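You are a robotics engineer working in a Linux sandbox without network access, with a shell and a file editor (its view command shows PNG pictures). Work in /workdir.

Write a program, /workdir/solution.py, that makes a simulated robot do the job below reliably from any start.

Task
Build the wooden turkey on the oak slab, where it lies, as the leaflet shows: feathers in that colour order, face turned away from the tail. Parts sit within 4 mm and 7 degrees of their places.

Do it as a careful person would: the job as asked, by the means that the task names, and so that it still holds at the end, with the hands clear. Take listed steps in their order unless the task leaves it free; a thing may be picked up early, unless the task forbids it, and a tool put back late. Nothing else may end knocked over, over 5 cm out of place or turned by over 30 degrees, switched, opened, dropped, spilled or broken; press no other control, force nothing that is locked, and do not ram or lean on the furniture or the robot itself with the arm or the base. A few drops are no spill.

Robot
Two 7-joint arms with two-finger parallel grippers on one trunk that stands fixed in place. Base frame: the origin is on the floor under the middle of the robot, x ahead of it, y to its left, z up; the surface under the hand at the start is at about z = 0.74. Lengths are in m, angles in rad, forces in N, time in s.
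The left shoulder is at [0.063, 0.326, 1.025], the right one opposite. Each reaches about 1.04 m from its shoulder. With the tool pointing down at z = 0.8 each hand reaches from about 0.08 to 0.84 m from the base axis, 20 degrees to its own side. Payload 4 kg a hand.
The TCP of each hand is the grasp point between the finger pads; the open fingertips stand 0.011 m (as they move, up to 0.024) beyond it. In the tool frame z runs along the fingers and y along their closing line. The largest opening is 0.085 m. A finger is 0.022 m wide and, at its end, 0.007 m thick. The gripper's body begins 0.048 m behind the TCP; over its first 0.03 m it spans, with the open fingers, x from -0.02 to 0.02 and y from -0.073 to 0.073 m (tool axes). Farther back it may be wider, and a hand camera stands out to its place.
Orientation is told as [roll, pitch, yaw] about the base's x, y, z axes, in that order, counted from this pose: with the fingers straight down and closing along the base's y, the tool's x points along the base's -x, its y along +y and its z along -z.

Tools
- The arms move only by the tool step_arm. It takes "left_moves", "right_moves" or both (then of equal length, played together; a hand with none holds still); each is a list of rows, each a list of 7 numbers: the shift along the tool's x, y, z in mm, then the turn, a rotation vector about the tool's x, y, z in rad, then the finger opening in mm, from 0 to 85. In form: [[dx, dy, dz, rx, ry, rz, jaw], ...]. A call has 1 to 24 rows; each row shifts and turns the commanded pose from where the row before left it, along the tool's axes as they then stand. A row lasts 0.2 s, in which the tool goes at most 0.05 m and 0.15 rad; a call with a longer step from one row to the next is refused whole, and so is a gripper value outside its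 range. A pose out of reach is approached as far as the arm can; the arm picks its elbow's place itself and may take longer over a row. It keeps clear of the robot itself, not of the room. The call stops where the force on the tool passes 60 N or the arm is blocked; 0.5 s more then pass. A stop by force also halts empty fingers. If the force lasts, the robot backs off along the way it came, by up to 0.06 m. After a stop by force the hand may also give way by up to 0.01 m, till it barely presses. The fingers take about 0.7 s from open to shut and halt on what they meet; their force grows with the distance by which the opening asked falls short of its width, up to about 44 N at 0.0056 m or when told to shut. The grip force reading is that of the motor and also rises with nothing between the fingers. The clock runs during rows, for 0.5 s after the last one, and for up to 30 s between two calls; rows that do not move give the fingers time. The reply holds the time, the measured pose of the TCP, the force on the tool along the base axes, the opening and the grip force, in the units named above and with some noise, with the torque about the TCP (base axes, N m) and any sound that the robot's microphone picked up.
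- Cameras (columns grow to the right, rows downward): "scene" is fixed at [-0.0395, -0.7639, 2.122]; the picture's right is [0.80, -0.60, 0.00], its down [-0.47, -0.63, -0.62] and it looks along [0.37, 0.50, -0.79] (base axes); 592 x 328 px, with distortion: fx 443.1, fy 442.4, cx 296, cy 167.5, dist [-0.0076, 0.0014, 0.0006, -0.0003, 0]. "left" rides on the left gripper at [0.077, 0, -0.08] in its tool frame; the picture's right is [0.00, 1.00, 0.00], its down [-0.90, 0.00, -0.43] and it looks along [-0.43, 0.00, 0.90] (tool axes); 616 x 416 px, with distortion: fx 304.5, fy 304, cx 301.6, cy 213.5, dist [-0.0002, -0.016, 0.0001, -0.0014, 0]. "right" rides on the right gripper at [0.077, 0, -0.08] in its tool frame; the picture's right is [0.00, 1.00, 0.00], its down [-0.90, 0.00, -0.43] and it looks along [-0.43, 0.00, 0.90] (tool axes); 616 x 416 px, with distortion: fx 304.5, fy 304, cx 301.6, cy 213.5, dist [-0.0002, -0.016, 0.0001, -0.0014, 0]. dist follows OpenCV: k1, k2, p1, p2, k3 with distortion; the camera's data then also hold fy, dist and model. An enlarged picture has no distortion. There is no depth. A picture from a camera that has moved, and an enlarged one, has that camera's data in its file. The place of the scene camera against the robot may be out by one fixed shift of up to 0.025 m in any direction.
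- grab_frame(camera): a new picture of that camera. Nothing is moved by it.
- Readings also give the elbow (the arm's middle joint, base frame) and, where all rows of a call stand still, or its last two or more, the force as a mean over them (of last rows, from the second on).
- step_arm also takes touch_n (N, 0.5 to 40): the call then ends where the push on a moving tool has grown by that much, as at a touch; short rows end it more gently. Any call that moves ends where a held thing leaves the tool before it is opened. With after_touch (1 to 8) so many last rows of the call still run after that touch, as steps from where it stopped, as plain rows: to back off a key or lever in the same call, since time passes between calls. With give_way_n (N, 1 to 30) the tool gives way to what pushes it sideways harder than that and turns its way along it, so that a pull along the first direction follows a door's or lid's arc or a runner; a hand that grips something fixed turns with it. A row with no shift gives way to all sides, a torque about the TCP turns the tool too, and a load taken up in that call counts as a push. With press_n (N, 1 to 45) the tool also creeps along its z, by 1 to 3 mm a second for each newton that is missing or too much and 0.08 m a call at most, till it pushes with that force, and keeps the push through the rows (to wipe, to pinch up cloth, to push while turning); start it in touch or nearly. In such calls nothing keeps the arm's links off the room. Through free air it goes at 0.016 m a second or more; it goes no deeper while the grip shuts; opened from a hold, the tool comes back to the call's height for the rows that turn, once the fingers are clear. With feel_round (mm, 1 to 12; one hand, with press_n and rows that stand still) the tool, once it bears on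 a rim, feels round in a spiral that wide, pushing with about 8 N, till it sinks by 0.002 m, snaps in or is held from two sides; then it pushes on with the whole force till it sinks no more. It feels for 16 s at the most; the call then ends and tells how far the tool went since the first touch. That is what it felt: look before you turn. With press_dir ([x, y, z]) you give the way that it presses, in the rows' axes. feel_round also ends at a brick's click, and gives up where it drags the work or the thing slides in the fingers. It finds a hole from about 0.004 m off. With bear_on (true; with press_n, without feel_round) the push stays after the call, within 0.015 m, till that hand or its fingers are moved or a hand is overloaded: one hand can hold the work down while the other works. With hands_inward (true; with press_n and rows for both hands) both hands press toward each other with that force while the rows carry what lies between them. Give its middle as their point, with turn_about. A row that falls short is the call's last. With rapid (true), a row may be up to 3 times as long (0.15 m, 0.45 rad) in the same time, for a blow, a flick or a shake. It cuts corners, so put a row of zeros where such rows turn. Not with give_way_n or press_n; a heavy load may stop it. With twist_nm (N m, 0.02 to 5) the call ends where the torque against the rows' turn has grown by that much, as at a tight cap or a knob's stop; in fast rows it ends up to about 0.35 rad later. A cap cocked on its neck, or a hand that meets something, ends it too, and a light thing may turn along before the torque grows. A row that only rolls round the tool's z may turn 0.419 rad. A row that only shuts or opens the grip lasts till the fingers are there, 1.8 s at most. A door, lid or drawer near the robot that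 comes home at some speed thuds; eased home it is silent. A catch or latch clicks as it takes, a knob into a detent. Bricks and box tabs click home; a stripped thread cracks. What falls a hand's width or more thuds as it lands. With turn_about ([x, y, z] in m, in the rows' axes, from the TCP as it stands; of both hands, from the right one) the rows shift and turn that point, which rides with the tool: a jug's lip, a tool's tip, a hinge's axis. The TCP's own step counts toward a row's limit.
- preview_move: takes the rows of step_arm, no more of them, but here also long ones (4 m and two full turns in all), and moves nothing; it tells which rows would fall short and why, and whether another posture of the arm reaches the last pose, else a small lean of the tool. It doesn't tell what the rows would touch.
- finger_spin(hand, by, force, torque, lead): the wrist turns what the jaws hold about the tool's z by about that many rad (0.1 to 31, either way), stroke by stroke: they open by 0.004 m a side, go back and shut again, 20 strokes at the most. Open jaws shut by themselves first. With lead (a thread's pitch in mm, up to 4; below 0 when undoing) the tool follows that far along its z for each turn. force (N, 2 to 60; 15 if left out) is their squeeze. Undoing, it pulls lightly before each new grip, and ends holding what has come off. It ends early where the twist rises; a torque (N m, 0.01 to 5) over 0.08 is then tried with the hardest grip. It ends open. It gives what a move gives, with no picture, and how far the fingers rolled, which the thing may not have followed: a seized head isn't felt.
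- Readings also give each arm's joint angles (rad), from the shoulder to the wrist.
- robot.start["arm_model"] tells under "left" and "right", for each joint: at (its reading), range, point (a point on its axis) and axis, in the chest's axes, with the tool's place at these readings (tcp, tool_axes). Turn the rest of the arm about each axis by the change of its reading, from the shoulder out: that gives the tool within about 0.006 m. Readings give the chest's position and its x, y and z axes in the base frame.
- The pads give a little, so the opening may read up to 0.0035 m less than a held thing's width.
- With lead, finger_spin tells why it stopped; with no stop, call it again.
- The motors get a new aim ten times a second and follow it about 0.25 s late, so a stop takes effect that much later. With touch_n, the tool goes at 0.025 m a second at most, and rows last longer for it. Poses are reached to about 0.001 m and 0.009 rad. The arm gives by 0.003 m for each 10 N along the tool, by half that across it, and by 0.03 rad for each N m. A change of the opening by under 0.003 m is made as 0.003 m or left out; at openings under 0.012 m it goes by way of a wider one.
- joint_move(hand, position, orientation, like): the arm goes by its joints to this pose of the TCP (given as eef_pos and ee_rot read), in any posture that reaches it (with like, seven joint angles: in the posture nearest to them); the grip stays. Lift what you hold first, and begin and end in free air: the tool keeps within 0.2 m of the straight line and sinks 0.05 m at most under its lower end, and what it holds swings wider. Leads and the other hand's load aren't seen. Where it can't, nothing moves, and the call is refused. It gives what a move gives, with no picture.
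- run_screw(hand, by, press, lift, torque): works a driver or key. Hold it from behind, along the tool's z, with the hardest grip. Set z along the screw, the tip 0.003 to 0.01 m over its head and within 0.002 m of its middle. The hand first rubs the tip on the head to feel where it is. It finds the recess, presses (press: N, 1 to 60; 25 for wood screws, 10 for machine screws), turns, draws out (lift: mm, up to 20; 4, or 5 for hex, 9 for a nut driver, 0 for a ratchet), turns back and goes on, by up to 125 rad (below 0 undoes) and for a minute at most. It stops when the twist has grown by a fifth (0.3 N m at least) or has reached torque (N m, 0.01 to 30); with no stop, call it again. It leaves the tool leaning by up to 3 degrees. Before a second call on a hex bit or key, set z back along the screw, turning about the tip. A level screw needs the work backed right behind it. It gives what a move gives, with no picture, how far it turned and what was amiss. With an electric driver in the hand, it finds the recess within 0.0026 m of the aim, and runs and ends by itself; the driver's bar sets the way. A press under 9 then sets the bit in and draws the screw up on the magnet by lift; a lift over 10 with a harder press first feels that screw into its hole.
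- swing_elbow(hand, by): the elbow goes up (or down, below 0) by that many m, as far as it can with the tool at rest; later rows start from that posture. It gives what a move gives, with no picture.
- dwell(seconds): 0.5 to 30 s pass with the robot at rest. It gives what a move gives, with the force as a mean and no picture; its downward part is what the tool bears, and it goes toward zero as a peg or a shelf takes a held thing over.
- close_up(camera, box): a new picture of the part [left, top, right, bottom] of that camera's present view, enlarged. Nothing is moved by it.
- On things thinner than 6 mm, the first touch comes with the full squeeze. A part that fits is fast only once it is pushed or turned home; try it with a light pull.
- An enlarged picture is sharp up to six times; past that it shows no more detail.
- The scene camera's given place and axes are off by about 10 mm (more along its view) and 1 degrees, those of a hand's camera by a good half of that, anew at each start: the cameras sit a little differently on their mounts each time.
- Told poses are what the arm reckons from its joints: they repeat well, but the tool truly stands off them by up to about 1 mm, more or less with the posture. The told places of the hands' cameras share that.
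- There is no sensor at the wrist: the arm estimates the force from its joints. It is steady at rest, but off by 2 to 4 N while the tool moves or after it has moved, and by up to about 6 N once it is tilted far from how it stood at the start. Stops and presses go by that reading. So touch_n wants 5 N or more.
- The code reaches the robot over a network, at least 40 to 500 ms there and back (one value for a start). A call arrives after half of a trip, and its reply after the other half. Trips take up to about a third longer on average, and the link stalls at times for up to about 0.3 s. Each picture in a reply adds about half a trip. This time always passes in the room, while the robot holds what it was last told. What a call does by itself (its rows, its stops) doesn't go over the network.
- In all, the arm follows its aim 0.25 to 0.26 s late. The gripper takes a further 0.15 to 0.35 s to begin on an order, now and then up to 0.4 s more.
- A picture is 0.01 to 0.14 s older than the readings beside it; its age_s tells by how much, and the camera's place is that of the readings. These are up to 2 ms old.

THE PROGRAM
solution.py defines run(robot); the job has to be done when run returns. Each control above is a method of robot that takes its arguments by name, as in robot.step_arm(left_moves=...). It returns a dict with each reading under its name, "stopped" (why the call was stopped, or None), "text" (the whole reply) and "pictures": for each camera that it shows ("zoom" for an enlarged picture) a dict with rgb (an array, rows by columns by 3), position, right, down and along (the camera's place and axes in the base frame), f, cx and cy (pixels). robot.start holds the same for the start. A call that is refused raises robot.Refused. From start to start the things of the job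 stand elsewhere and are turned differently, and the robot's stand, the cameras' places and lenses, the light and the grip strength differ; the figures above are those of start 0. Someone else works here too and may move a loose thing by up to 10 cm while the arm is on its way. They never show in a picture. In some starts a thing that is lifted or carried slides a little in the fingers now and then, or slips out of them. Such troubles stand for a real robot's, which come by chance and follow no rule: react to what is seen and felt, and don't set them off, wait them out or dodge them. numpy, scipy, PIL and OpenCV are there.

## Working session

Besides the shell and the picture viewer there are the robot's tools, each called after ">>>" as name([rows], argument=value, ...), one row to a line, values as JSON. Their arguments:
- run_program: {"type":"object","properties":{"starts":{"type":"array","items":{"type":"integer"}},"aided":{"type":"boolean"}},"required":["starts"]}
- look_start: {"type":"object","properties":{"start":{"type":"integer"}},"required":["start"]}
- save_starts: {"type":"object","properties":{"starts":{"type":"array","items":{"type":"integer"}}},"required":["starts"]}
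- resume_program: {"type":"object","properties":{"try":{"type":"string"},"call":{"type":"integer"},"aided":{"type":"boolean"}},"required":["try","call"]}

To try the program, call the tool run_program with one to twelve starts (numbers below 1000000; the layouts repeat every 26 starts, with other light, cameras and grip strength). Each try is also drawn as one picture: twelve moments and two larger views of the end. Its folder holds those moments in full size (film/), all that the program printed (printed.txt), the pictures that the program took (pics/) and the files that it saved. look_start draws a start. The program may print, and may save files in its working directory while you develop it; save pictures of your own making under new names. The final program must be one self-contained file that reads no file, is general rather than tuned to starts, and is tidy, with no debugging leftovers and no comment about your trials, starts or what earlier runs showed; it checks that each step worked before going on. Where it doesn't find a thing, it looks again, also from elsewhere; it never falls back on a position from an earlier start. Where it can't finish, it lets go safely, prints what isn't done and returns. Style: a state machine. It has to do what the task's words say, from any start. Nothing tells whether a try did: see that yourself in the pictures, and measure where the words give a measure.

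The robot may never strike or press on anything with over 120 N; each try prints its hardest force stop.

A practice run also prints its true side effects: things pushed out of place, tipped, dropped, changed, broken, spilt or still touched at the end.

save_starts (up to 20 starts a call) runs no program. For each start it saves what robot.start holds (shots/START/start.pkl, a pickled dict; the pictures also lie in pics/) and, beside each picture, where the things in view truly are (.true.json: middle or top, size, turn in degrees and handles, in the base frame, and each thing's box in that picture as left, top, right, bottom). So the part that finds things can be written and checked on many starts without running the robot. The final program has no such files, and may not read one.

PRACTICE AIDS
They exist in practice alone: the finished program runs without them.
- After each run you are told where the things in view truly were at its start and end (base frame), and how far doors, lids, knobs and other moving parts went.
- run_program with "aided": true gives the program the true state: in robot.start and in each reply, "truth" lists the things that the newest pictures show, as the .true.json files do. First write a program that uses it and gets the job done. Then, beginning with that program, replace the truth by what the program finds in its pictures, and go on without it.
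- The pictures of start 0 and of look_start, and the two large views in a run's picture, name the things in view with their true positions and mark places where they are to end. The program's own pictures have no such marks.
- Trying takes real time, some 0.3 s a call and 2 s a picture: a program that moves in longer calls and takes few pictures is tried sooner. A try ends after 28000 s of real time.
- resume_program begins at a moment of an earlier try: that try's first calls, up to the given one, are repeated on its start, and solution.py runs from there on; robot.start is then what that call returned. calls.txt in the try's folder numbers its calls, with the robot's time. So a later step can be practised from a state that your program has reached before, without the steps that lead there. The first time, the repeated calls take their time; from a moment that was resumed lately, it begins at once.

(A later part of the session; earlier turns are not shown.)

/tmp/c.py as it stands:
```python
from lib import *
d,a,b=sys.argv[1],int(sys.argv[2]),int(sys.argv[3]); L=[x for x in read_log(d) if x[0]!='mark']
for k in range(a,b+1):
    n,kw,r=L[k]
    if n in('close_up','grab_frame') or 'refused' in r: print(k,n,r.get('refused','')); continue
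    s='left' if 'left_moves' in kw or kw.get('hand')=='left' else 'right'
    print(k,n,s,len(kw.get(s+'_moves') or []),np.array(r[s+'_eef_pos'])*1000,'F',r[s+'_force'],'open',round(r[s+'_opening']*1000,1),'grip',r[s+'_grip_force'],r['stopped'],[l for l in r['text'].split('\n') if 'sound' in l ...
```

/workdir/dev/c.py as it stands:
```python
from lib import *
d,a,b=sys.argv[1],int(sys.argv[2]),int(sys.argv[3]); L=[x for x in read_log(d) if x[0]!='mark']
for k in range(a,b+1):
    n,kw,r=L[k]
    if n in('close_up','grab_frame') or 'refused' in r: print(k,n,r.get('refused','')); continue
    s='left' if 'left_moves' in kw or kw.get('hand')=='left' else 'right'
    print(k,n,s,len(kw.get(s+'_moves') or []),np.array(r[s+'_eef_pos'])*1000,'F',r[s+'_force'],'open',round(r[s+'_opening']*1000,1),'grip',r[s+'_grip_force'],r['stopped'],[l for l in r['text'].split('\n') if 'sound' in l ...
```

```bash
cd /workdir && cat src/60_rig.py src/70_find.py
```

```text
# ---------------------------------------------------------------- driving the robot

PARKING_PLACES = [(0.4, 0.42, 1.03), (0.4, 0.55, 1.03), (0.25, 0.62, 1.1)]


def floats(values):
    return [float(v) for v in values]


class Rig:
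    """Moves the arms and takes pictures, and keeps the world's record of the arms up to date."""

    def __init__(self, robot, world):
        self.robot, self.world = robot, world
        self.told = {}

    def note(self, reply, mover, stopped):
        self.told.pop(mover, None)
        for arm in self.world.arms:
            arm.read(reply)
        if stopped:
            mover.aim = mover.pose
        for arm in self.world.arms:
            if arm.load:
                part = arm.load
                part.pose = arm.pose @ arm.hold
                if arm.opening < min(0.5 * arm.grasp.width, 4) or (arm is mover and "left the tool" in str(stopped)):
                    arm.load, part.known = None, False
                    raise Trouble(f"the {part.name} slipped out of the {arm.side} hand")

    def rows(self, arm, poses, **options):
        """Plays one row for each pose. Returns why the arm stopped short, or None."""
        for first in range(0, len(poses), 24):
            rows = []
            for target in poses[first:first + 24]:
                step = log6(inv(arm.aim) @ target)
                rows.append(floats([*step[:3] / MM, *step[3:], arm.jaw]))
                arm.aim = target
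            reply = self.robot.step_arm(**{f"{arm.side}_moves": rows}, **options)
            stopped = reply["stopped"] or ("out of reach" if "short by" in reply["text"] else None)
            self.note(reply, arm, stopped)
            if stopped:
                return stopped
        return None

    def glide(self, arm, poses, speed=1.0, **options):
        """Moves the tool through the poses, at a share of the greatest speed."""
        path = [arm.aim, *poses]
        marks = np.cumsum([0] + [max(np.divide(gap(a, b), (0.045, 0.135))) / speed + 1e-9
                                 for a, b in zip(path, path[1:])])
        strides = np.ones(int(marks[-1]) + 2)
        strides[[0, -1]] = 0.5
        places = np.interp(np.cumsum(strides) / strides.sum() * marks[-1], marks, np.arange(len(path)))
        legs = np.minimum(places.astype(int), len(path) - 2)
        return self.rows(arm, [between(path[i], path[i + 1], place - i) for i, place in zip(legs, places)], **options)

    def move(self, arm, poses, speed=1.0):
        """A glide that has to go through."""
        stopped = self.glide(arm, poses, speed)
        if stopped:
            raise Trouble(f"the {arm.side} arm stopped: {stopped}")
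        if gap(arm.aim, arm.pose)[0] > 2.2 * MM:
            arm.aim = arm.pose

    def steer(self, arm, tool, speed=1.0):
        """Moves to a pose, aiming past it by as much as the joints now lag."""
        lag = log6(inv(arm.pose) @ arm.aim)
        lag /= max(1, np.linalg.norm(lag[:3]) / (3 * MM), np.linalg.norm(lag[3:]) / (1.5 * DEG))
        stopped = self.glide(arm, [tool @ exp6(lag)], speed)
        if stopped:
            raise Trouble(f"the {arm.side} arm stopped: {stopped}")

    def grip(self, arm, opening):
        opening = float(np.clip(opening, 0, WIDEST))
        if opening != arm.jaw:
            arm.jaw = opening
            self.rows(arm, [arm.aim])

    def swing(self, arm, joints, tool, splits=2):
        """Goes to a posture by the joints, in halves if the robot will not do it at once."""
        try:
            reply = self.robot.joint_move(hand=arm.side, position=floats(tool[:3, 3]), like=floats(joints),
                                          orientation=floats(Rotation.from_matrix(tool[:3, :3] @ TOOL_DOWN)
                                                             .as_euler("xyz")))
        except self.robot.Refused as refusal:
            if not splits:
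                raise Trouble(f"the {arm.side} arm refused a move: {refusal}") from refusal
            middle = (arm.joints + joints) / 2
            self.swing(arm, middle, arm.chain.forward(middle[None])[0][0], splits - 1)
            return self.swing(arm, joints, tool, splits - 1)
        arm.aim = tool
        self.note(reply, arm, reply["stopped"])
        if reply["stopped"]:
            raise Trouble(f"the {arm.side} arm stopped: {reply['stopped']}")

    def go_along(self, arm, stops, tool):
        """Follows a route with rows where these keep the planned postures, else by the joints."""
        joints = np.vstack([np.linspace(a, b, int(np.abs(b - a).max() / 0.1) + 2)[1:]
                            for a, b in zip([arm.joints, *stops], stops)])
        bends = np.r_[arm.joints[5], joints[:, 5]]
        if abs(arm.joints[2]) < 0.7 and arm.joints[1] > -0.3 and (bends.min() > 0.3 or bends.max() < -0.3):
            tools = arm.chain.forward(np.vstack([arm.joints, joints]))[0]
            slips = [(true - reckoned)[:3, 3] for true, reckoned in ((arm.aim, tools[0]), (tool, tools[-1]))]
            tools[:, :3, 3] += np.linspace(*slips, len(tools))
            stopped = self.glide(arm, [*tools[1:-1], tool])
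            if stopped and stopped != "out of reach":
                raise Trouble(f"the {arm.side} arm stopped: {stopped}")
            return
        for stop in stops[:-1]:
            self.swing(arm, stop, arm.chain.forward(stop[None])[0][0])
        self.swing(arm, stops[-1], tool)

    def travel(self, arm, joints, tool):
        """Goes to a pose in the given posture, round whatever is in the way."""
        if gap(arm.pose, tool)[0] < 0.5 * MM and np.abs(arm.joints - joints).max() < 0.01:
            return
        stops = self.world.route(arm, joints, tool)
        if stops is None:
            self.park(arm.other, arm.things(joints, tool, arm.opening))
            stops = self.world.route(arm, joints, tool)
        if stops is None:
            raise Trouble(f"no free way for the {arm.side} arm")
        self.go_along(arm, stops, tool)
        spare = np.minimum(arm.joints - arm.chain.limits[:, 0], arm.chain.limits[:, 1] - arm.joints)
        if gap(arm.pose, tool)[0] > 5 * MM or np.abs(arm.joints - joints).max() > 0.6 or spare.min() < 0.08:
            stops = self.world.route(arm, joints, tool) or [joints]
            for stop in stops[:-1]:
                self.swing(arm, stop, arm.chain.forward(stop[None])[0][0])
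            self.swing(arm, joints, tool)

    def park(self, arm, keep_clear=(), insist=True):
        """Takes an arm out of the way, to its own side, and away from the given things."""
        tools = np.array([pose(TOOL_DOWN, (x, arm.sign * y, z)) @ spin(EZ, roll)
                          for x, y, z in PARKING_PLACES for roll in range(0, 360, 30)])
        joints, cost = arm.chain.follow(tools[:, None], arm.joints)
        cost += 50 * (self.world.room(arm, joints[:, 0], keep_clear, tools) < 18 * MM)
        for i in np.argsort(cost)[:4]:
            stops = self.world.route(arm, joints[i, 0], tools[i])
            if stops is not None:
                return self.go_along(arm, stops, tools[i])
        if not insist:
            raise Trouble("the arms cannot get out of each other's way")
        self.park(arm.other, insist=False)
        return self.park(arm, keep_clear, False)

    def keep_side(self, arm, point, distance):
        """Parks an arm unless its hand is that far to its own side of a point."""
        if (arm.pose[1, 3] - point[1]) * arm.sign < distance and arm.pose[1, 3] * arm.sign < 0.4:
            self.park(arm)

    def make_room(self, way):
        """Parks the other arm if it stands in the way."""
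        arm = way.arm
        self.keep_side(arm.other, way.path[1, :3, 3], -0.02)
        if self.world.room(arm, way.joints, arm.other.things(), way.path, way.opening).min() < 15 * MM:
            self.park(arm.other, way.swept())

    def view(self, arm, picture):
        told = self.told.setdefault(arm, Frame(camera_pose(picture), doubt(1, 0.1)))
        return View(picture, told, arm.mount, [Thing(hand(arm.opening).jaws, arm.pose), *arm.other.things()], arm.blue)

    def snap(self, arm):
        return self.view(arm, self.robot.grab_frame(camera=arm.side)["pictures"][arm.side])

    def zoom(self, arm, target, radius):
        """An enlarged picture of the ball round a point."""
        lens, size = arm.picture, np.array(arm.picture["rgb"].shape[1::-1])
        seen = apply(inv(arm.camera), target)
        half = size / size[1] * np.clip(radius * lens["f"] / np.linalg.norm(seen), size[1] / 12, size[1] / 2)
        middle = np.clip(seen[:2] / max(seen[2], 0.01) * lens["f"] + (lens["cx"], lens["cy"]), half, size - half)
        window = [int(v) for v in np.r_[middle - half, middle + half]]
        return self.view(arm, self.robot.close_up(camera=arm.side, box=window)["pictures"]["zoom"])

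    def take_viewpoint(self, arm, groups, prefer, **options):
        """Brings an arm's camera to the best viewpoint that it can get to; False if there is none."""
        for _, (tool, joints, _) in zip(range(5), self.world.viewpoints(arm, groups, prefer, **options)):
            if self.world.route(arm, joints, tool) is not None:
                self.travel(arm, joints, tool)
                return True
        return False


# ---------------------------------------------------------------- finding things

BOARD_CELL = 8 * MM
PATCH_PIXEL = 1.25 * MM
EDGE_BINS = 8
PART_SPREAD = (0.17, 0.2, 0.5)


def likeness(colours, wanted, spread=(0.13, 0.15, 0.55)):
    return np.exp(-0.5 * (((colours - wanted) / spread) ** 2).sum(-1))


def bluest_place(views):
    """The board's rough pose from where the table looks blue, or None."""
    level = TABLE_TOP + BOARD_THICKNESS
    xs, ys = np.arange(-0.3, 1.5, BOARD_CELL), np.arange(-0.9, 0.9, BOARD_CELL)
    cells = np.stack(np.meshgrid(xs, ys, [level]), -1).reshape(-1, 3)
    near = (np.abs(cells[:, :2] - (0.6, 0)) < (0.35, 0.8)).all(1)
    votes = np.zeros(len(cells))
    for view in views:
        seen = np.nonzero(near)[0]
        seen = seen[view.shows(cells[seen], ())]
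        if len(seen) > 300:
            colours = view.colours_at(cells[seen])
            warmth = colours[:, :2].sum(1)
            table = np.median(colours[warmth > np.percentile(warmth, 55)], axis=0)
            votes[seen] += likeness(colours, table - TABLE_COLOUR) - likeness(colours, table)
    votes = np.clip(votes, -1, 1).reshape(len(ys), len(xs)).astype(np.float32)
    reach = np.arange(-56, 57) * BOARD_CELL
    grid = np.stack(np.meshgrid(reach, reach, [-1 * MM]), -1).reshape(-1, 3)
    best = (0.0, None)
    for yaw in range(0, 360, 3):
        points = apply(spin(EZ, -yaw), grid)
        off = BOARD.solids[0].heights(points).max(1)
        wood = distance(points + 5 * MM * EZ, [Thing(BOARD, np.eye(4)), Thing(SLAB, np.eye(4))], 2 * MM) < 0
        pattern = np.where((off < 0) & ~wood, 1.0, -1.0 * (off < 40 * MM)).reshape(len(reach), -1)
        score = cv2.filter2D(votes, -1, (pattern / np.abs(pattern).sum()).astype(np.float32))
        row, column = np.unravel_index(score.argmax(), score.shape)
        if score[row, column] > best[0]:
            best = (score[row, column], pose(at=(xs[column], ys[row], level)) @ spin(EZ, yaw))
    return best[1] if best[0] > 0.25 else None


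def gradients(image):
    return [cv2.Sobel(image, -1, *order, scale=1 / 8) for order in ((1, 0), (0, 1))]


def hue(colour):
    """The angle of a colour round the white of paper."""
    return np.arctan2(colour[..., 1] - PAPER_COLOUR[1], colour[..., 0] - PAPER_COLOUR[0])


def name_feathers(colours):
    """Shares the feathers' colour names out among seven measured colours."""
    named = hue(np.array([COLOURS[name] for name in FEATHER_COLOURS]))
    return [FEATHER_COLOURS[i] for i in linear_sum_assignment((hue(np.array(colours))[:, None] - named) ** 2)[1]]


def fits_colour(views, part, others, rivals=()):
    """False if the pictures show another colour than the part's, or one more like that of a rival."""
    tints = [view.tint(apply(part.pose, part.shape.core), others) for view in views]
    tints = [tint for tint in tints if tint is not None]
    if not tints:
        return True
    tint = np.mean(tints, axis=0)
    nearest = min([part, *rivals], key=lambda other: abs(hue(np.array(COLOURS[other.colour])) - hue(tint)))
    return nearest is part and likeness(tint, COLOURS[part.colour], PART_SPREAD) > 0.004


class Evidence:
    """What a picture shows that the known things do not account for."""

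    def __init__(self, view, things, printed=()):
        self.view, self.mask = view, view.explained(things, printed)

    def spots(self, world):
        """Places on the table, the board or the slab with unexplained edges over them."""
        change = np.linalg.norm(np.dstack(gradients(self.view.image)), axis=2)
        edges = (change > 2.4 * EDGE_CONTRAST) & (cv2.dilate(self.mask, np.ones((5, 5))) == 0)
        xs, ys = np.arange(-300, 420, 4), np.arange(-660, 660, 4)
        cells = world.ground(apply(world.board.pose, grid(xs, ys, [0]) * MM))
        pixels = self.view.project(cells + 12 * MM * EZ).reshape(len(xs), len(ys), 2)
        density = sample(cv2.blur(edges.astype(np.float32), (5, 5)), pixels) * self.view.inside(pixels)
        density = cv2.GaussianBlur(density, (0, 0), 4)
        return cells[((density == cv2.dilate(density, np.ones((9, 9)))) & (density > 0.025)).ravel()]

    def layers(self, spot, radius, colour):
        """For a patch round a spot: how much it speaks for an edge in each direction, and for a colour.

        Also gives the map from points onto the patch.
        """
        view = self.view
        scale = apply(inv(view.camera), spot)[2] / view.focal[0] / PATCH_PIXEL
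        size = 2 * int(radius / PATCH_PIXEL)
        origin = size / 2 - scale * view.project(spot)

        def cut(image, **border):
            return cv2.warpAffine(image, np.c_[scale * np.eye(2), origin], (size, size), **border)

        image = cv2.GaussianBlur(view.image, (0, 0), 0.4 / scale) if scale < 0.8 else view.image
        dx, dy = gradients(cut(image, borderMode=cv2.BORDER_REPLICATE))
        unseen = cv2.dilate(cut(self.mask, borderValue=1), np.ones((3, 3))) > 0
        angles = np.arange(EDGE_BINS) * np.pi / EDGE_BINS
        change = np.array([np.linalg.norm(np.cos(a) * dy - np.sin(a) * dx, axis=2) for a in angles])
        most = change.max(0) + 1e-6
        edges = (change / most) ** 6 * most ** 3 / (most ** 3 + (1.6 * EDGE_CONTRAST) ** 3) * ~unseen
        edges = [cv2.blur(cv2.dilate(layer, np.ones((3, 3))), (3, 3)) for layer in edges]
        edges = [np.maximum(layer, 0.3 * unseen) - 0.15 - 0.6 * cv2.blur(layer, (17, 17)) for layer in edges]
        tinted = 0.3 * (likeness(cut(view.colours), COLOURS[colour], PART_SPREAD) - 0.4)
        return np.array([*edges, tinted], np.float32), lambda points: scale * view.project(points) + origin


def edge_bins(pixels, ahead):
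    way = ahead - pixels
    return np.round(np.arctan2(way[..., 1], way[..., 0]) / np.pi * EDGE_BINS).astype(int) % EDGE_BINS


def squared(part, hold, opening):
    """The holds into which the pads may have turned and centred a part; first the one that best fits the opening."""
    closing, pinch, found = hold[1, :3], shift(z=fingertip(opening) - 6), []
    for flat in closing, closing * EX, closing * EY, closing * (EY + EZ):
        axis = hold[:3, :3] @ unit(flat)
        angle = np.arccos(min(axis[1], 1)) / DEG
        turned_hold = pinch @ spin(unit(np.cross(axis, EY)), angle) @ inv(pinch) @ hold
        x, y, z = apply(turned_hold, part.shape.fine_skin).T / MM
        y = y[(np.abs(x) < 11) & (z < fingertip(opening))]
        if len(y) and angle < 55:
            found.append((abs(np.ptp(y) - opening) + 0.03 * angle, shift(y=-(y.min() + y.max()) / 2) @ turned_hold))
    holds = []
    for _, option in sorted(found, key=lambda item: item[0]):
        holds += [option] if all(gap(option, other)[1] > 8 * DEG for other in holds) else []
    return holds or [hold]


def slides(views, world, part, tool, hold):
    """The likeliest poses, unlike each other, to which a held part has slid and turned between the pads."""
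    angles, pinch = np.arange(-45, 46, 3), shift(z=15)
    shifts = pose(at=grid(range(-26, 27, 2), [0], range(-20, 31, 2)) * MM)
    poses = tool @ pinch @ shifts @ spin(EY, angles)[:, None] @ inv(pinch) @ hold
    scores = np.zeros(poses.shape[:2]) - np.abs(angles)[:, None] / 90
    for view in views:
        evidence = Evidence(view, world.seen(part))
        layers, onto = evidence.layers(part.centre, 2 * part.shape.radius + 40 * MM, part.colour)
        for score, row in zip(scores, poses):
            edges = part.shape.outline(apply(inv(row[len(row) // 2]), view.camera[:3, 3]))[::2]
            rim, ahead = onto(apply(row, edges[:, :3])), onto(apply(row, edges[:, :3] + MM * edges[:, 3:6]))
            x, y = np.moveaxis(np.clip(np.round(rim).astype(int), 0, layers.shape[1] - 1), -1, 0)
            score += layers[edge_bins(rim, ahead), y, x].sum(1) / np.sqrt(len(edges))
    poses, scores, best = poses.reshape(-1, 4, 4), scores.ravel(), []
    corners = apply(poses, thin_out(part.shape.corners, 8))
    for _ in range(6):
        best.append(scores.argmax())
        scores[np.linalg.norm(corners - corners[best[-1]], axis=2).max(1) < 6 * MM] = -np.inf
    return list(poses[best])


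def search(evidence, part, turns, spot, heights, reach=28 * MM):
    """Scores and rough poses, best first, of a part that lies near a spot in one of the turns."""
    shape = part.shape
    poses = turns @ pose(at=-shape.centre)
    poses = pose(at=spot - np.outer(apply(poses, shape.corners)[..., 2].min(1), EZ)) @ poses
    steps = np.arange(-reach, reach + MM, 2 * PATCH_PIXEL)
    offsets = grid(steps, steps, np.array(heights) * MM)
    pictures = []
    for item in evidence:
        layers, onto = item.layers(spot, 3 * shape.radius + 2 * reach + 25 * MM, part.colour)
        moves = np.round((onto(spot + offsets) - onto(spot)) / 2).astype(int)
        windows = np.lib.stride_tricks.sliding_window_view(layers, 2 * np.ptp(moves, axis=0)[::-1] + 1, (1, 2))
        sights = (apply(inv(poses), item.view.camera[None, :3, 3])[:, 0] - shape.centre) @ SIGHTS.T
        pictures.append((windows[..., ::2, ::2], onto, moves.min(0), (moves - moves.min(0)).T, sights.argmax(1)))
    scores = np.zeros(len(poses))
    for i, where in enumerate(poses):
        total = 0
        for windows, onto, low, (column, row), sights in pictures:
            rows = shape.sketches[sights[i]]
            rim, ahead, inner = onto(apply(where, np.stack([rows[:, :3], rows[:, :3] + MM * rows[:, 3:6],
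                                                            0.4 * shape.centre + 0.6 * rows[:, :3]])))
            bins = edge_bins(rim, ahead)
            x, y = np.clip(np.round(np.r_[rim, inner]).astype(int) + 2 * low, 0, np.array(windows.shape[2:0:-1]) - 1).T
            sums = windows[np.r_[bins, np.full(len(bins), EDGE_BINS)], y, x].sum(0)
            total = total + sums[row, column] / np.sqrt(len(rows))
        scores[i] = total.max() / len(pictures)
        where[:3, 3] += offsets[total.argmax()]
    order = np.argsort(-scores)
    return scores[order], poses[order]


def best_fit(views, shape, guesses, others, spread):
    """Fits a shape from each of the guesses. Gives the best fit's pose and the share of it that is borne out."""
    best = (-np.inf, guesses[0], 0.0)
    for guess in guesses:
        for view in views:
            view.told.pose = view.told.guess
        thing = Thing(shape, guess, spread)
        refine(views, [thing], others, (3, 2.2, 1.5, 1, 0.6))
        share, count = support(views, thing, others, 0.6)
        merit = (share - 0.45) * np.sqrt(count)
        buried = np.mean(distance(apply(thing.pose, shape.core), others, MM) < -MM)
        if merit > best[0] and count > 1.2 * len(shape.sketches[0]) and buried < 0.25:
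            best = (merit, thing.pose, share)
    return best[1:]


def identify(views, world, part, spot, hunches):
    """The pose of a part that lies near a spot, and how well the pictures bear it out."""
    others = world.seen()
    evidence = [Evidence(view, others, [world.stand()]) for view in views]
    spread = doubt(4, 10, pose(at=part.shape.centre))
    guesses = search(evidence, part, part.kind.resting, spot, range(-9, 20, 3))[1][:5]
    where, share = best_fit(views, part.shape, [*guesses, *hunches], others, spread)
    if share < 0.8:
        guesses = search(evidence, part, part.kind.leaning, spot, range(-40, 25, 4))[1][:12]
        where, share = best_fit(views, part.shape, [where, *guesses], others, spread)
    return where, share
```

```bash
cd /workdir; ls dev; cat dev/t.sh; cat dev/log.py dev/trace.py dev/drop.py
```

```text
P.pkl
base0.py
blk.py
bodyside.py
c.py
col.py
core.py
data1.py
drop.py
ed.py
exp1.py
f2.py
f3.py
fake.py
fit1.py
fit2.py
fitd.py
holdtest.py
hov.py
lib.py
log.py
look1.py
look2.py
look3.py
mkcases.py
mkrestore.py
mount8.pkl
nopick.py
opt.py
pickview.py
rect.py
restore.py
rt.py
see.py
show.py
sim.py
slides.py
slidetest.py
st.sh
stop1.py
t.sh
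trace.py
tries.py
why.py
#!/bin/bash
# t.sh run [from-pattern] [lines]: the trace from the first match on
f=/workdir/runs/$1/trace.txt; n=$(grep -n -m1 -- "${2:-SURVEY}" $f | cut -d: -f1)
tail -n +$n $f | head -${3:-60} | sed -E 's/ +/ /g; s/\[ /[/g; s/ \]/]/g' | cut -c1-${4:-175}


# ---- dev only
import pickle as _pk, time as _time
np.set_printoptions(precision=2,suppress=True,linewidth=170)
def tw(T): d=log6(T); return np.r_[d[:3]/MM,d[3:]/DEG]
def _pack(r):
    r=dict(r)
    if r.get('pictures'): r['pictures']={k:dict(p,rgb=cv2.imencode('.jpg',np.asarray(p['rgb']),[1,97,cv2.IMWRITE_JPEG_SAMPLING_FACTOR,cv2.IMWRITE_JPEG_SAMPLING_FACTOR_444])[1]) for k,p in r['pictures'].items()}
    return r
class Logged:
    def __init__(s,robot):
        s._r=robot; s.start=globals().get('START0') or robot.start; s.Refused=robot.Refused; s.f=open('log.pkl','wb'); s.n=0; s.t=robot.start.get('time_s',0); s.truth={}; s.put(('start',{},_pack(s.start))); s.see(robot.start)
    def put(s,x): _pk.dump(x,s.f); s.f.flush()
    def see(s,r):
        for t in r.get('truth') or []: s.truth[t['name']]=t
    def __getattr__(s,name):
        def call(**kw):
            s.n+=1
            try: r=getattr(s._r,name)(**kw)
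            except s.Refused as e:
                s.put((name,kw,{'refused':str(e)})); print('  refused',name,str(e)[:150]); raise
            s.t=r.get('time_s',s.t); s.see(r); s.put((name,kw,_pack(r))); return r
        return call


# ---- dev only: tracing
import traceback as _tb
STOP_AT=globals().get('STOP_AT'); VERB=globals().get('VERB',1)
_out=open('trace.txt','w')
def say(*a): print(*a,file=_out,flush=True)
def _state(b):
    w=b.world
    return dict(board=w.board and w.board.pose,slab=w.slab and w.slab.pose,leaflet=w.leaflet and w.leaflet.pose,parts=[(p.name,p.colour,p.pose,p.known,p.seated) for p in w.parts],
      part=w.parts.index(b.part) if b.part else None,arms=[(a.mount.pose,a.blue,a.load and w.parts.index(a.load),a.hold,a.grasp and (a.grasp.tool,a.grasp.width,a.grasp.cost),a.jaw,a.aim) for a in w.arms])
def _wrap(cls,name,before=None,after=None):
    f=getattr(cls,name)
    def g(s,*a,**k):
        if before: before(s,*a,**k)
        r=f(s,*a,**k)
        if after: after(s,r,*a,**k)
        return r
    setattr(cls,name,g)
def _gd(g): return f'w{g.width} c{g.cost:.1f} at{g.tool[:3,3]/MM} z{g.tool[:3,2]}'
def run(robot):
    R=Logged(robot); b=Builder(R); w=b.world; t0=_time.time(); seen=Counter()
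    if globals().get('RESTORE'): RESTORE(b); Builder.survey=lambda s:State[FIRST]
    def mark(*a): R.put(('mark',a,_state(b)))
    for st in State:
        if st is State.DONE: continue
        def before(s,st=st):
            say(f'[{R.n}|{R.t:.0f}s] {st.name} {s.part and s.part.name}'); mark(st.name); seen[st.name]+=1
            if STOP_AT and STOP_AT(s,st): raise KeyboardInterrupt
        _wrap(Builder,st.name.lower(),before)
    _wrap(Builder,'examine',lambda s,p,c,*a:mark('examine',p.name,c),lambda s,r,p,c,*a:say('   examine',p.name,c/MM,p.known,p.pose[2,:3]))
    _id=identify
    def ident(*a): r=_id(*a); say('     identify',round(r[1],2)); return r
    globals()['identify']=ident
    _wrap(Builder,'take',lambda s,way,tool:say('   take',way.arm.side,_gd(way.grasp),'dir',tool[:3,2],'corr',tw(inv(way.path[1])@tool),'open',way.opening),lambda s,r,way,tool:say('     opening',round(way.arm.opening,1),'F',way.arm.force,'err',tw(inv(tool)@way.arm.pose)))
    def bh(s,arm,*a,**k): s._h=arm.hold; mark('see_hold',arm.side)
    _wrap(Builder,'see_hold',bh,lambda s,r,arm,views,*a,**k:say('   hold',r,round(support(views,arm.load,w.seen(),0.6)[0],2),'moved(tool axes)',tw(arm.hold@inv(s._h))))
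    def aj(s,r,arm): say(f'   joint[{R.n}]',np.array(r),'tip',s.tip_error(),'rot',tw(inv(s.part.goal)@s.part.pose)[3:],'part',tw(inv(s.part.kind.alike(s._p,s.part.pose))@s.part.pose),'host',tw(inv(s._o)@s.part.host.pose)[:3]); mark('joint',arm.side,[t.pose for t in s.rig.told.values()])
    def bj(s,arm): s._p,s._o=s.part.pose,s.part.host.pose
    _wrap(Builder,'see_joint',bj,aj)
    def ap(s,r,arm,mm,*a,**k): say(f'   push {mm:.1f}',r,'tip',s.tip_error(),'F',(arm.force-s._f)@s.part.goal[:3,:3])
    def bp(s,arm,mm,*a,**k):
        if s.tip_error()[2]>0: s._f=arm.force; say('   before push: tip',s.tip_error())
    _wrap(Builder,'push',bp,ap)
    _wrap(Builder,'carry',None,lambda s,r:say('   place',s.way.arm.side,'dir',s.way.path[1][:3,2],'watch',unit(s.part.pose[:3,3]-s.way.arm.other.camera[:3,3])))
    _wrap(Rig,'park',lambda s,a,*k:say('   park',a.side))
    def tb(s,st,e):
        say('  TROUBLE',st.name,e if isinstance(e,Trouble) else _tb.format_exc())
        if sum(s.troubles.values())>=globals().get('MAXT',3): raise KeyboardInterrupt
    _wrap(Builder,'troubled',tb)
    try: EXPERIMENT(b,R,mark) if 'EXPERIMENT' in globals() else b.run()
    except KeyboardInterrupt: pass
    except Exception: say(_tb.format_exc()); print(_tb.format_exc()[-400:])
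    mark('end')
    print('seated',sum(p.seated for p in w.parts),'sim',round(R.t),'calls',R.n,'wall',round(_time.time()-t0),'cpu',round(_time.process_time()))


# ---- dev only: forced drops, to practise the recovery
MAXT=10**6
def EXPERIMENT(b,R,mark):
    rng=np.random.default_rng(int(abs(R.start['left_eef_pos'][0]*1e4+R.start['right_eef_pos'][1]*1e5))+SEED); plan={}; rig=b.rig
    def when(p):
        if p not in plan: plan[p]=rng.choice(['start','mid','aim','aim']) if rng.random()<CHANCE.get(p.name.split()[-1],0.5) else None
        return plan[p]
    def drop(how):
        a=b.holder; plan[b.part]=None; say('  DROP',b.part.name,how,b.part.centre/MM); rig.grip(a,a.opening+8 if a.opening<70 else 85); rig.grip(a,0); say('  not dropped',a.opening)
    carry,aim=b.carry,b.aim
    def c():
        if when(b.part)=='start': drop('start')
        if when(b.part)=='mid':
            way=b.way; rig.make_room(way); stops=b.world.route(way.arm,way.joints[2],way.path[2])
            if stops:
                j=way.arm.joints+(stops[0]-way.arm.joints)*rng.uniform(0.4,0.9); rig.go_along(way.arm,[j],way.arm.chain.forward(j[None])[0][0]); drop('mid')
        return carry()
    def a():
        if when(b.part)=='aim': drop('aim')
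        return aim()
    b.carry,b.aim=c,a
    troubled=b.troubled
    def t(st,e):
        r=troubled(st,e)
        if b.troubles[b.part]>=6: raise KeyboardInterrupt
        return r
    b.troubled=t
    b.run()
SEED=0; CHANCE=dict(feather=0.15,wing=0.35,tail=0.25)
```

```bash
cd /workdir && ls runs/015_start5; grep -n "TROUBLE\|DROP" runs/015_start5/trace.txt | cut -c1-200; head -c 6000 runs/015_start5/trace.txt
```

```text
calls.txt
film
film.png
log.pkl
pics
printed.txt
solution.py
trace.txt
47:  DROP red feather start [535.93 314.56 848.09]
72:  TROUBLE AIM the red feather and its place are not clearly seen
132:  TROUBLE AIM the red feather and its place are not clearly seen
191:  TROUBLE AIM the red feather and its place are not clearly seen
202:  TROUBLE AIM the red feather and its place are not clearly seen
217:  TROUBLE AIM the red feather and its place are not clearly seen
221:  TROUBLE PUT_DOWN the left arm refused a move: it found no way there; nothing moved
[0|0s] SURVEY None
   park right
[14|28s] READ None
[17|35s] SORT None
[19|38s] CHOOSE None
[19|38s] LOCATE None
     identify 0.94
   examine head [ 693.56 -184.28  772.97] True [ 1.   -0.01  0.04]
     identify 0.81
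   examine pumpkin [732.96 -29.76 781.36] True [ 0.   -0.01  1.  ]
   park right
     identify 0.97
   examine hat [733.84 118.24 775.11] True [ 0. -0.  1.]
     identify 0.95
   examine body [ 359.53 -136.03  787.36] True [-0.  0.  1.]
[38|103s] CHOOSE None
[38|103s] PICK tail
   take right w20 c0.3 at[  0.   -26.46 102.53] z[ 0.    0.5  -0.87] dir [-0.    0.5  -0.87] corr [-0.02  0.   -1.06  0.   -0.   -0.03] open 44
     opening 20.0 F [-1.1 -0.5  1.5] err [-0.39  0.34 -1.42  0.02  0.02 -0.03]
[46|124s] DECIDE tail
   hold [0.965110403693002] 0.97 moved(tool axes) [-0.45  1.36 -0.52  0.34  0.07  0.28]
[47|124s] CARRY tail
   park left
   place right dir [ 0.01  0.5  -0.87] watch [-0.33 -0.86 -0.38]
[50|141s] AIM tail
   hold [0.887902062556981, 0.9034911350179043] 0.91 moved(tool axes) [ 0.13 -0.42 -0.06  0.08 -0.48 -0.11]
   joint[52] [0.89 0.9 ] tip [-1.1  -0.41 21.21] rot [-0.55  0.02  0.44] part [-0.5  -0.78 -0.11 -0.48  0.01  0.13] host [ 0.08 -0.62  0.45]
   hold [0.8842079824832474, 0.926899122440465] 0.9 moved(tool axes) [-0.04  0.16  0.03 -0.23  0.26 -0.21]
   joint[56] [0.88 0.93] tip [ 1.76 -0.16  9.04] rot [ 0.26 -0.52 -0.04] part [ 0.68  0.45  0.09  0.26 -0.31  0.07] host [ 0.01 -0.06 -0.28]
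   hold [0.9020081069670239, 0.9299010437545867] 0.92 moved(tool axes) [-0.1  -0.22  0.34  0.02  0.09  0.01]
   joint[60] [0.9  0.93] tip [0.08 0.7  4.13] rot [ 0.04 -0.16 -0.07] part [-0.26  0.25 -0.31  0.09  0.02 -0.  ] host [0.01 0.18 0.25]
[60|159s] INSERT tail
   before push: tip [-0.02  0.18  1.09]
   push 4.5 None tip [-0.02  0.37 -4.91] F [ 0.7 -0.6 -0.1]
   push 18.5 None tip [  0.15   0.46 -16.76] F [-0.4 -1.   3.1]
   hold [0.960768962800084, 0.9472572867567968] 0.97 moved(tool axes) [-0.24  0.   -0.05 -0.25  0.29 -0.13]
   joint[68] [0.96 0.95] tip [  0.65   0.77 -16.6 ] rot [ 0.19  0.05 -0.01] part [ 0.51  0.29  0.06  0.28 -0.28 -0.01] host [ 0.   -0.02 -0.09]
[68|168s] RELEASE tail
   joint[73] [0.97 0.95] tip [  0.72   0.71 -16.55] rot [ 0.16 -0.07 -0.03] part [-0.06 -0.04  0.2  -0.05 -0.09 -0.01] host [-0.12  0.02  0.15]
[73|174s] CHOOSE tail
[73|174s] PICK red feather
   park left
   take right w6 c0.3 at[ 0.   -4.56 89.9 ] z[ 0.    0.5  -0.87] dir [-0.    0.5  -0.87] corr [ 0.07 -0.35  0.32  0.02 -0.   -0.06] open 30
     opening 5.9 F [-0.2 -0.1  1.6] err [ 0.54 -0.07 -1.03  0.03 -0.21 -0.35]
[82|195s] DECIDE red feather
   hold [0.9880845258055175] 0.99 moved(tool axes) [ 0.14  0.02 -1.19  0.04 -0.6  -0.92]
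  DROP red feather start [535.93 314.56 848.09]
  not dropped 5.8999999999999995
[85|200s] CARRY red feather
   place right dir [ 0.    0.5  -0.87] watch [ 0.93  0.02 -0.36]
[90|219s] AIM red feather
   hold [0.9434823488211476, 0.5176760868673123] 0.95 moved(tool axes) [-28.17  -1.12  33.42  -0.9  -18.62  -0.14]
   joint[92] [0.94 0.52] tip [ 1.4  22.95 -4.69] rot [20.44 -1.18 -0.32] part [  0.37  36.34 -39.66  18.63   0.68  -0.24] host [-0.66  4.76  3.23]
[93|225s] DECIDE red feather
   hold [0.802615308762284] 0.84 moved(tool axes) [ 0.18  2.12  0.22  2.44 -0.29  2.48]
[94|225s] CARRY red feather
   place right dir [-0.05  0.15 -0.99] watch [ 0.8  -0.22 -0.55]
[97|241s] AIM red feather
   hold [0.9215706352995486, 0.6365450871109222] 0.94 moved(tool axes) [ 8.1   0.88  0.42 -0.4  -1.31 -1.91]
   joint[99] [0.92 0.64] tip [-2.03  3.04 26.74] rot [-2.27  2.47  1.39] part [-4.46 -2.48  5.74  1.35  1.7   0.89] host [-1.13  3.6   1.41]
   hold [0.9391902065817676, 0.6872179767004998] 0.95 moved(tool axes) [ 0.72 -0.7  -4.98  1.48  1.14  1.  ]
   joint[103] [0.94 0.69] tip [0.18 6.39 8.39] rot [-5.81 -0.99  1.62] part [ 4.71  0.79  4.09 -1.17 -1.68  0.52] host [5.84 1.79 1.84]
[104|255s] DECIDE red feather
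   hold [0.9274639395485853] 0.94 moved(tool axes) [-1.38 -2.05  1.44 -3.92 -2.1  -1.24]
[105|255s] CARRY red feather
   place right dir [-0.    0.26 -0.97] watch [ 0.79 -0.24 -0.57]
[106|258s] AIM red feather
   hold [0.9351893837243297, 0.5882148328400916] 0.95 moved(tool axes) [ 2.82 -0.09 -0.19  2.31  0.85  0.17]
   joint[108] [0.94 0.59] tip [ 4.   -4.67 24.99] rot [ 0.95 -1.41  1.39] part [ 3.94 -3.38  2.66 -0.87 -1.58  1.69] host [-0.09 -1.89 -1.41]
   hold [0.9505903989517303, 0.47364647084238076] 0.96 moved(tool axes) [-2.89  0.28 -0.31 -1.32 -1.11 -0.97]
   joint[112] [0.95 0.47] tip [-1.91  0.21  4.56] rot [ 2.99 -1.49 -2.57] part [-3.72  4.51 -2.32  1.14  1.56 -0.41] host [-4.97 -2.11  2.42]
  TROUBLE AIM the red feather and its place are not clearly seen
[112|265s] RECOVER red feather
[113|272s] DECIDE red feather
   hold [0.938379065283906] 0.95 moved(tool axes) [-1.55  0.02  2.36 -0.92 -0.09  0.88]
[114|272s] CARRY red feather
   place right dir [-0.    0.19 -0.98] watch [ 0.91 -0.22 -0.36]
[116|279s] AIM red feather
   hold [0.9279639512658713, 0.6842058437539903] 0.94 moved(tool axes) [ 6.22 -0.7   1.95  0.13 -0.34 -1.18]
   joint[118] [0.93 0.68] tip [ 1.49 -5.09 28.46] rot [1.49 2.56 1.22] part [-1.01 -4.65  3.62  0.32  0.85  0.83] host [ 1.13  0.74 -1.93]
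   hold [0.9194508620524288, 0.6227635700856317] 0.93 moved(tool axes) [-0.14 -0.12  3.31  0.06  0.31  0.57]
   joint[122] [0.92 0.62] tip [ 1.32 -4.18  8.81] rot [ 2.51 -0.65  0.34] part [ 1.1  -3.21 -2.   -0.31 -0.48 -0.31] host [-0.79 -2.49 -3.72]
   hold [0.9296480104113243, 0.6496711990509269] 0.94 moved(tool axes) [-2.47  0.79 -0.1   0.87  0.16 -0.31]
   joint[126] [0.93 0.65] tip [ 1.06 -0.28  2.55] rot [-1.25 -0.26  0.46] part [ 0.22  1.25 -1.82 -0.18 -0.29  0.87] host [0.74 2.39 1.28]
[126|295s] INSERT red feather
   before push: tip [ 0.15 -0.24  0.86]
   push 4.5 None tip [ 1.64 -0.42  0.39] F [0.15 0.96 5.53]
[132|309s] AIM red feather
   hold [0.936544085069223, 0.5845453306543316] 0.95 moved(tool axes) [-1.22  0.27 -1.47  0.44  0.05 -0.04]
   joint[134] [0.94 0.58]
```

View /workdir/runs/015_start5/film.png

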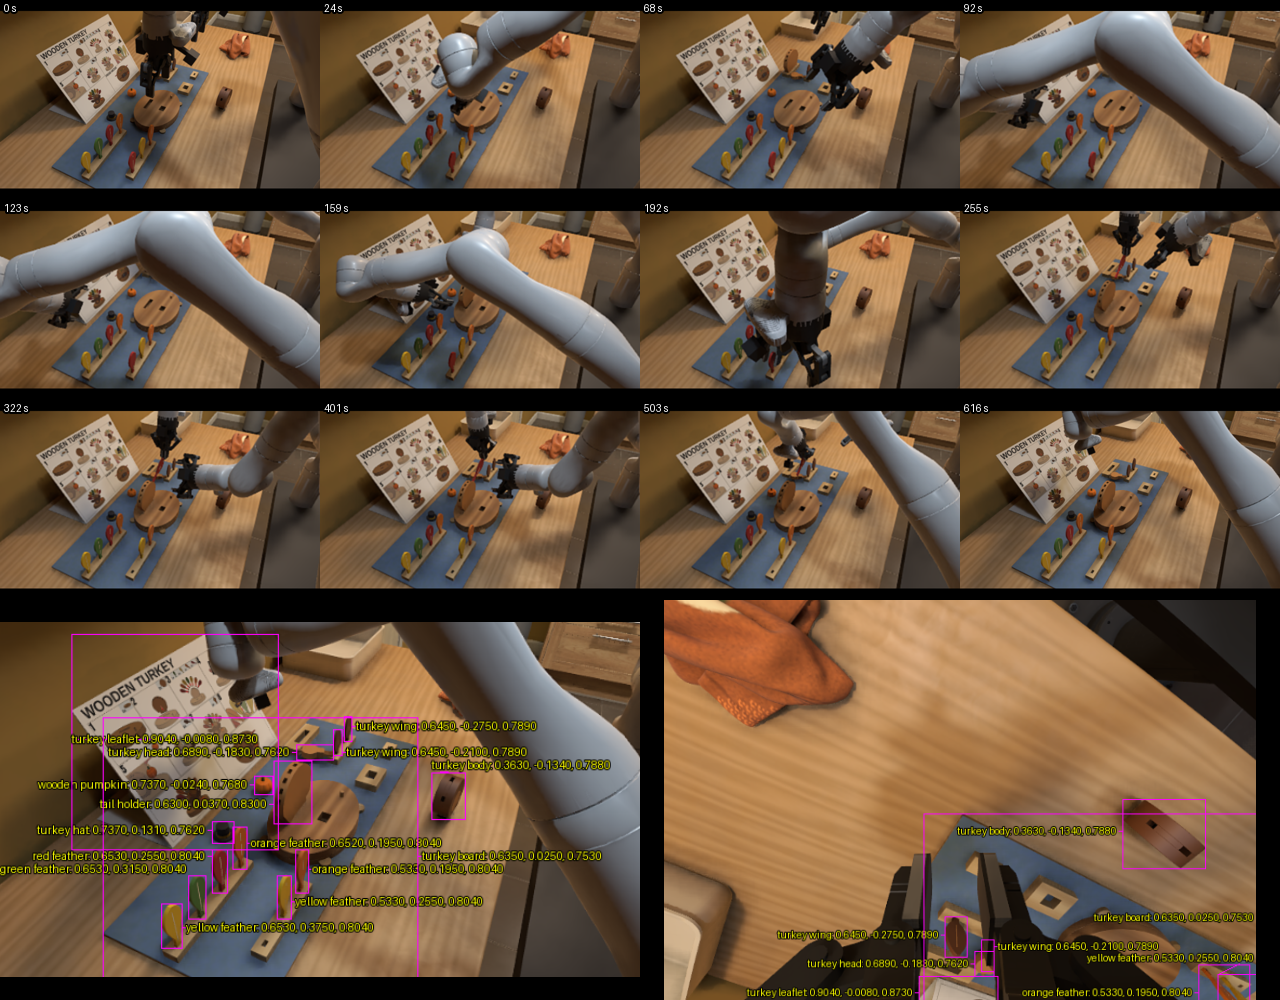

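```bash
cd /workdir && ./py dev/c.py 015_start5 83 94; cat dev/see.py | head -40
```

```text
83 close_up 
84 step_arm right 1 [535.3 310.8 882.4] F [-0.3, 0.8, 0.8] open 14.0 grip 0.0 None []
85 step_arm right 1 [535.3 310.8 882.4] F [-0.3, 0.9, 0.9] open 5.9 grip 22.7 None []
86 step_arm right 24 [ 638.2 -107.7  971.4] F [-0.1, -0.3, 1.5] open 5.9 grip 23.4 None []
87 step_arm right 5 [ 633.9 -136.3  910.7] F [-0.3, -16.2, 6.5] open 5.9 grip 23.0 None []
88 joint_move right 0 [ 633.8 -133.4  909.2] F [0.5, -14.3, 3.7] open 5.9 grip 22.9 None []
89 step_arm left 24 [547.2  72.  958.2] F [2.4, 0.3, -2.6] open 85.1 grip 0.1 None []
90 step_arm left 3 [492.9 -13.6 917.7] F [1.3, -1.0, -3.4] open 85.1 grip 0.1 None []
91 close_up 
92 close_up 
93 step_arm right 2 [ 631.6 -144.7  923.6] F [-0.9, -0.2, 1.3] open 5.9 grip 22.4 None []
94 close_up 
"""see.py run:call[,call] ... : draws the views of these calls with the world as of the next mark"""
from lib import *
ims=[]
for arg in sys.argv[1:]:
    d,cs=arg.split(':')
    for c in map(int,cs.split(',')):
        w,V,S=replay(d,c); v=V[c]; p=w.parts[S['part']] if S['part'] is not None else None
        for k,m in marks(d):
            if k[0]=='joint' and np.allclose(m['parts'][S['part']][2],p.pose) and np.allclose(m['slab'],S['slab']):
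                for T in k[2]:
                    if gap(T,v.told.pose)[0]<0.01: v.told.pose=T
        if p is not None: p.known=True
        im=draw(v,w.seen(),scale=1.0); cv2.putText(im,f'{d} {c} {v.arm.side}',(5,15),0,0.5,(255,255,255)); ims.append(cv2.resize(im,(616,416)))
        if p is not None: print(d,c,support([v],p,w.seen(),0.6),v.tint(apply(p.pose,p.shape.core),w.seen(p)),p.colour)
while len(ims)%3 and len(ims)>3: ims.append(ims[0]*0)
cv2.imwrite('/workdir/v/a.png',np.vstack([np.hstack(ims[i:i+3]) for i in range(0,len(ims),3)]))
```

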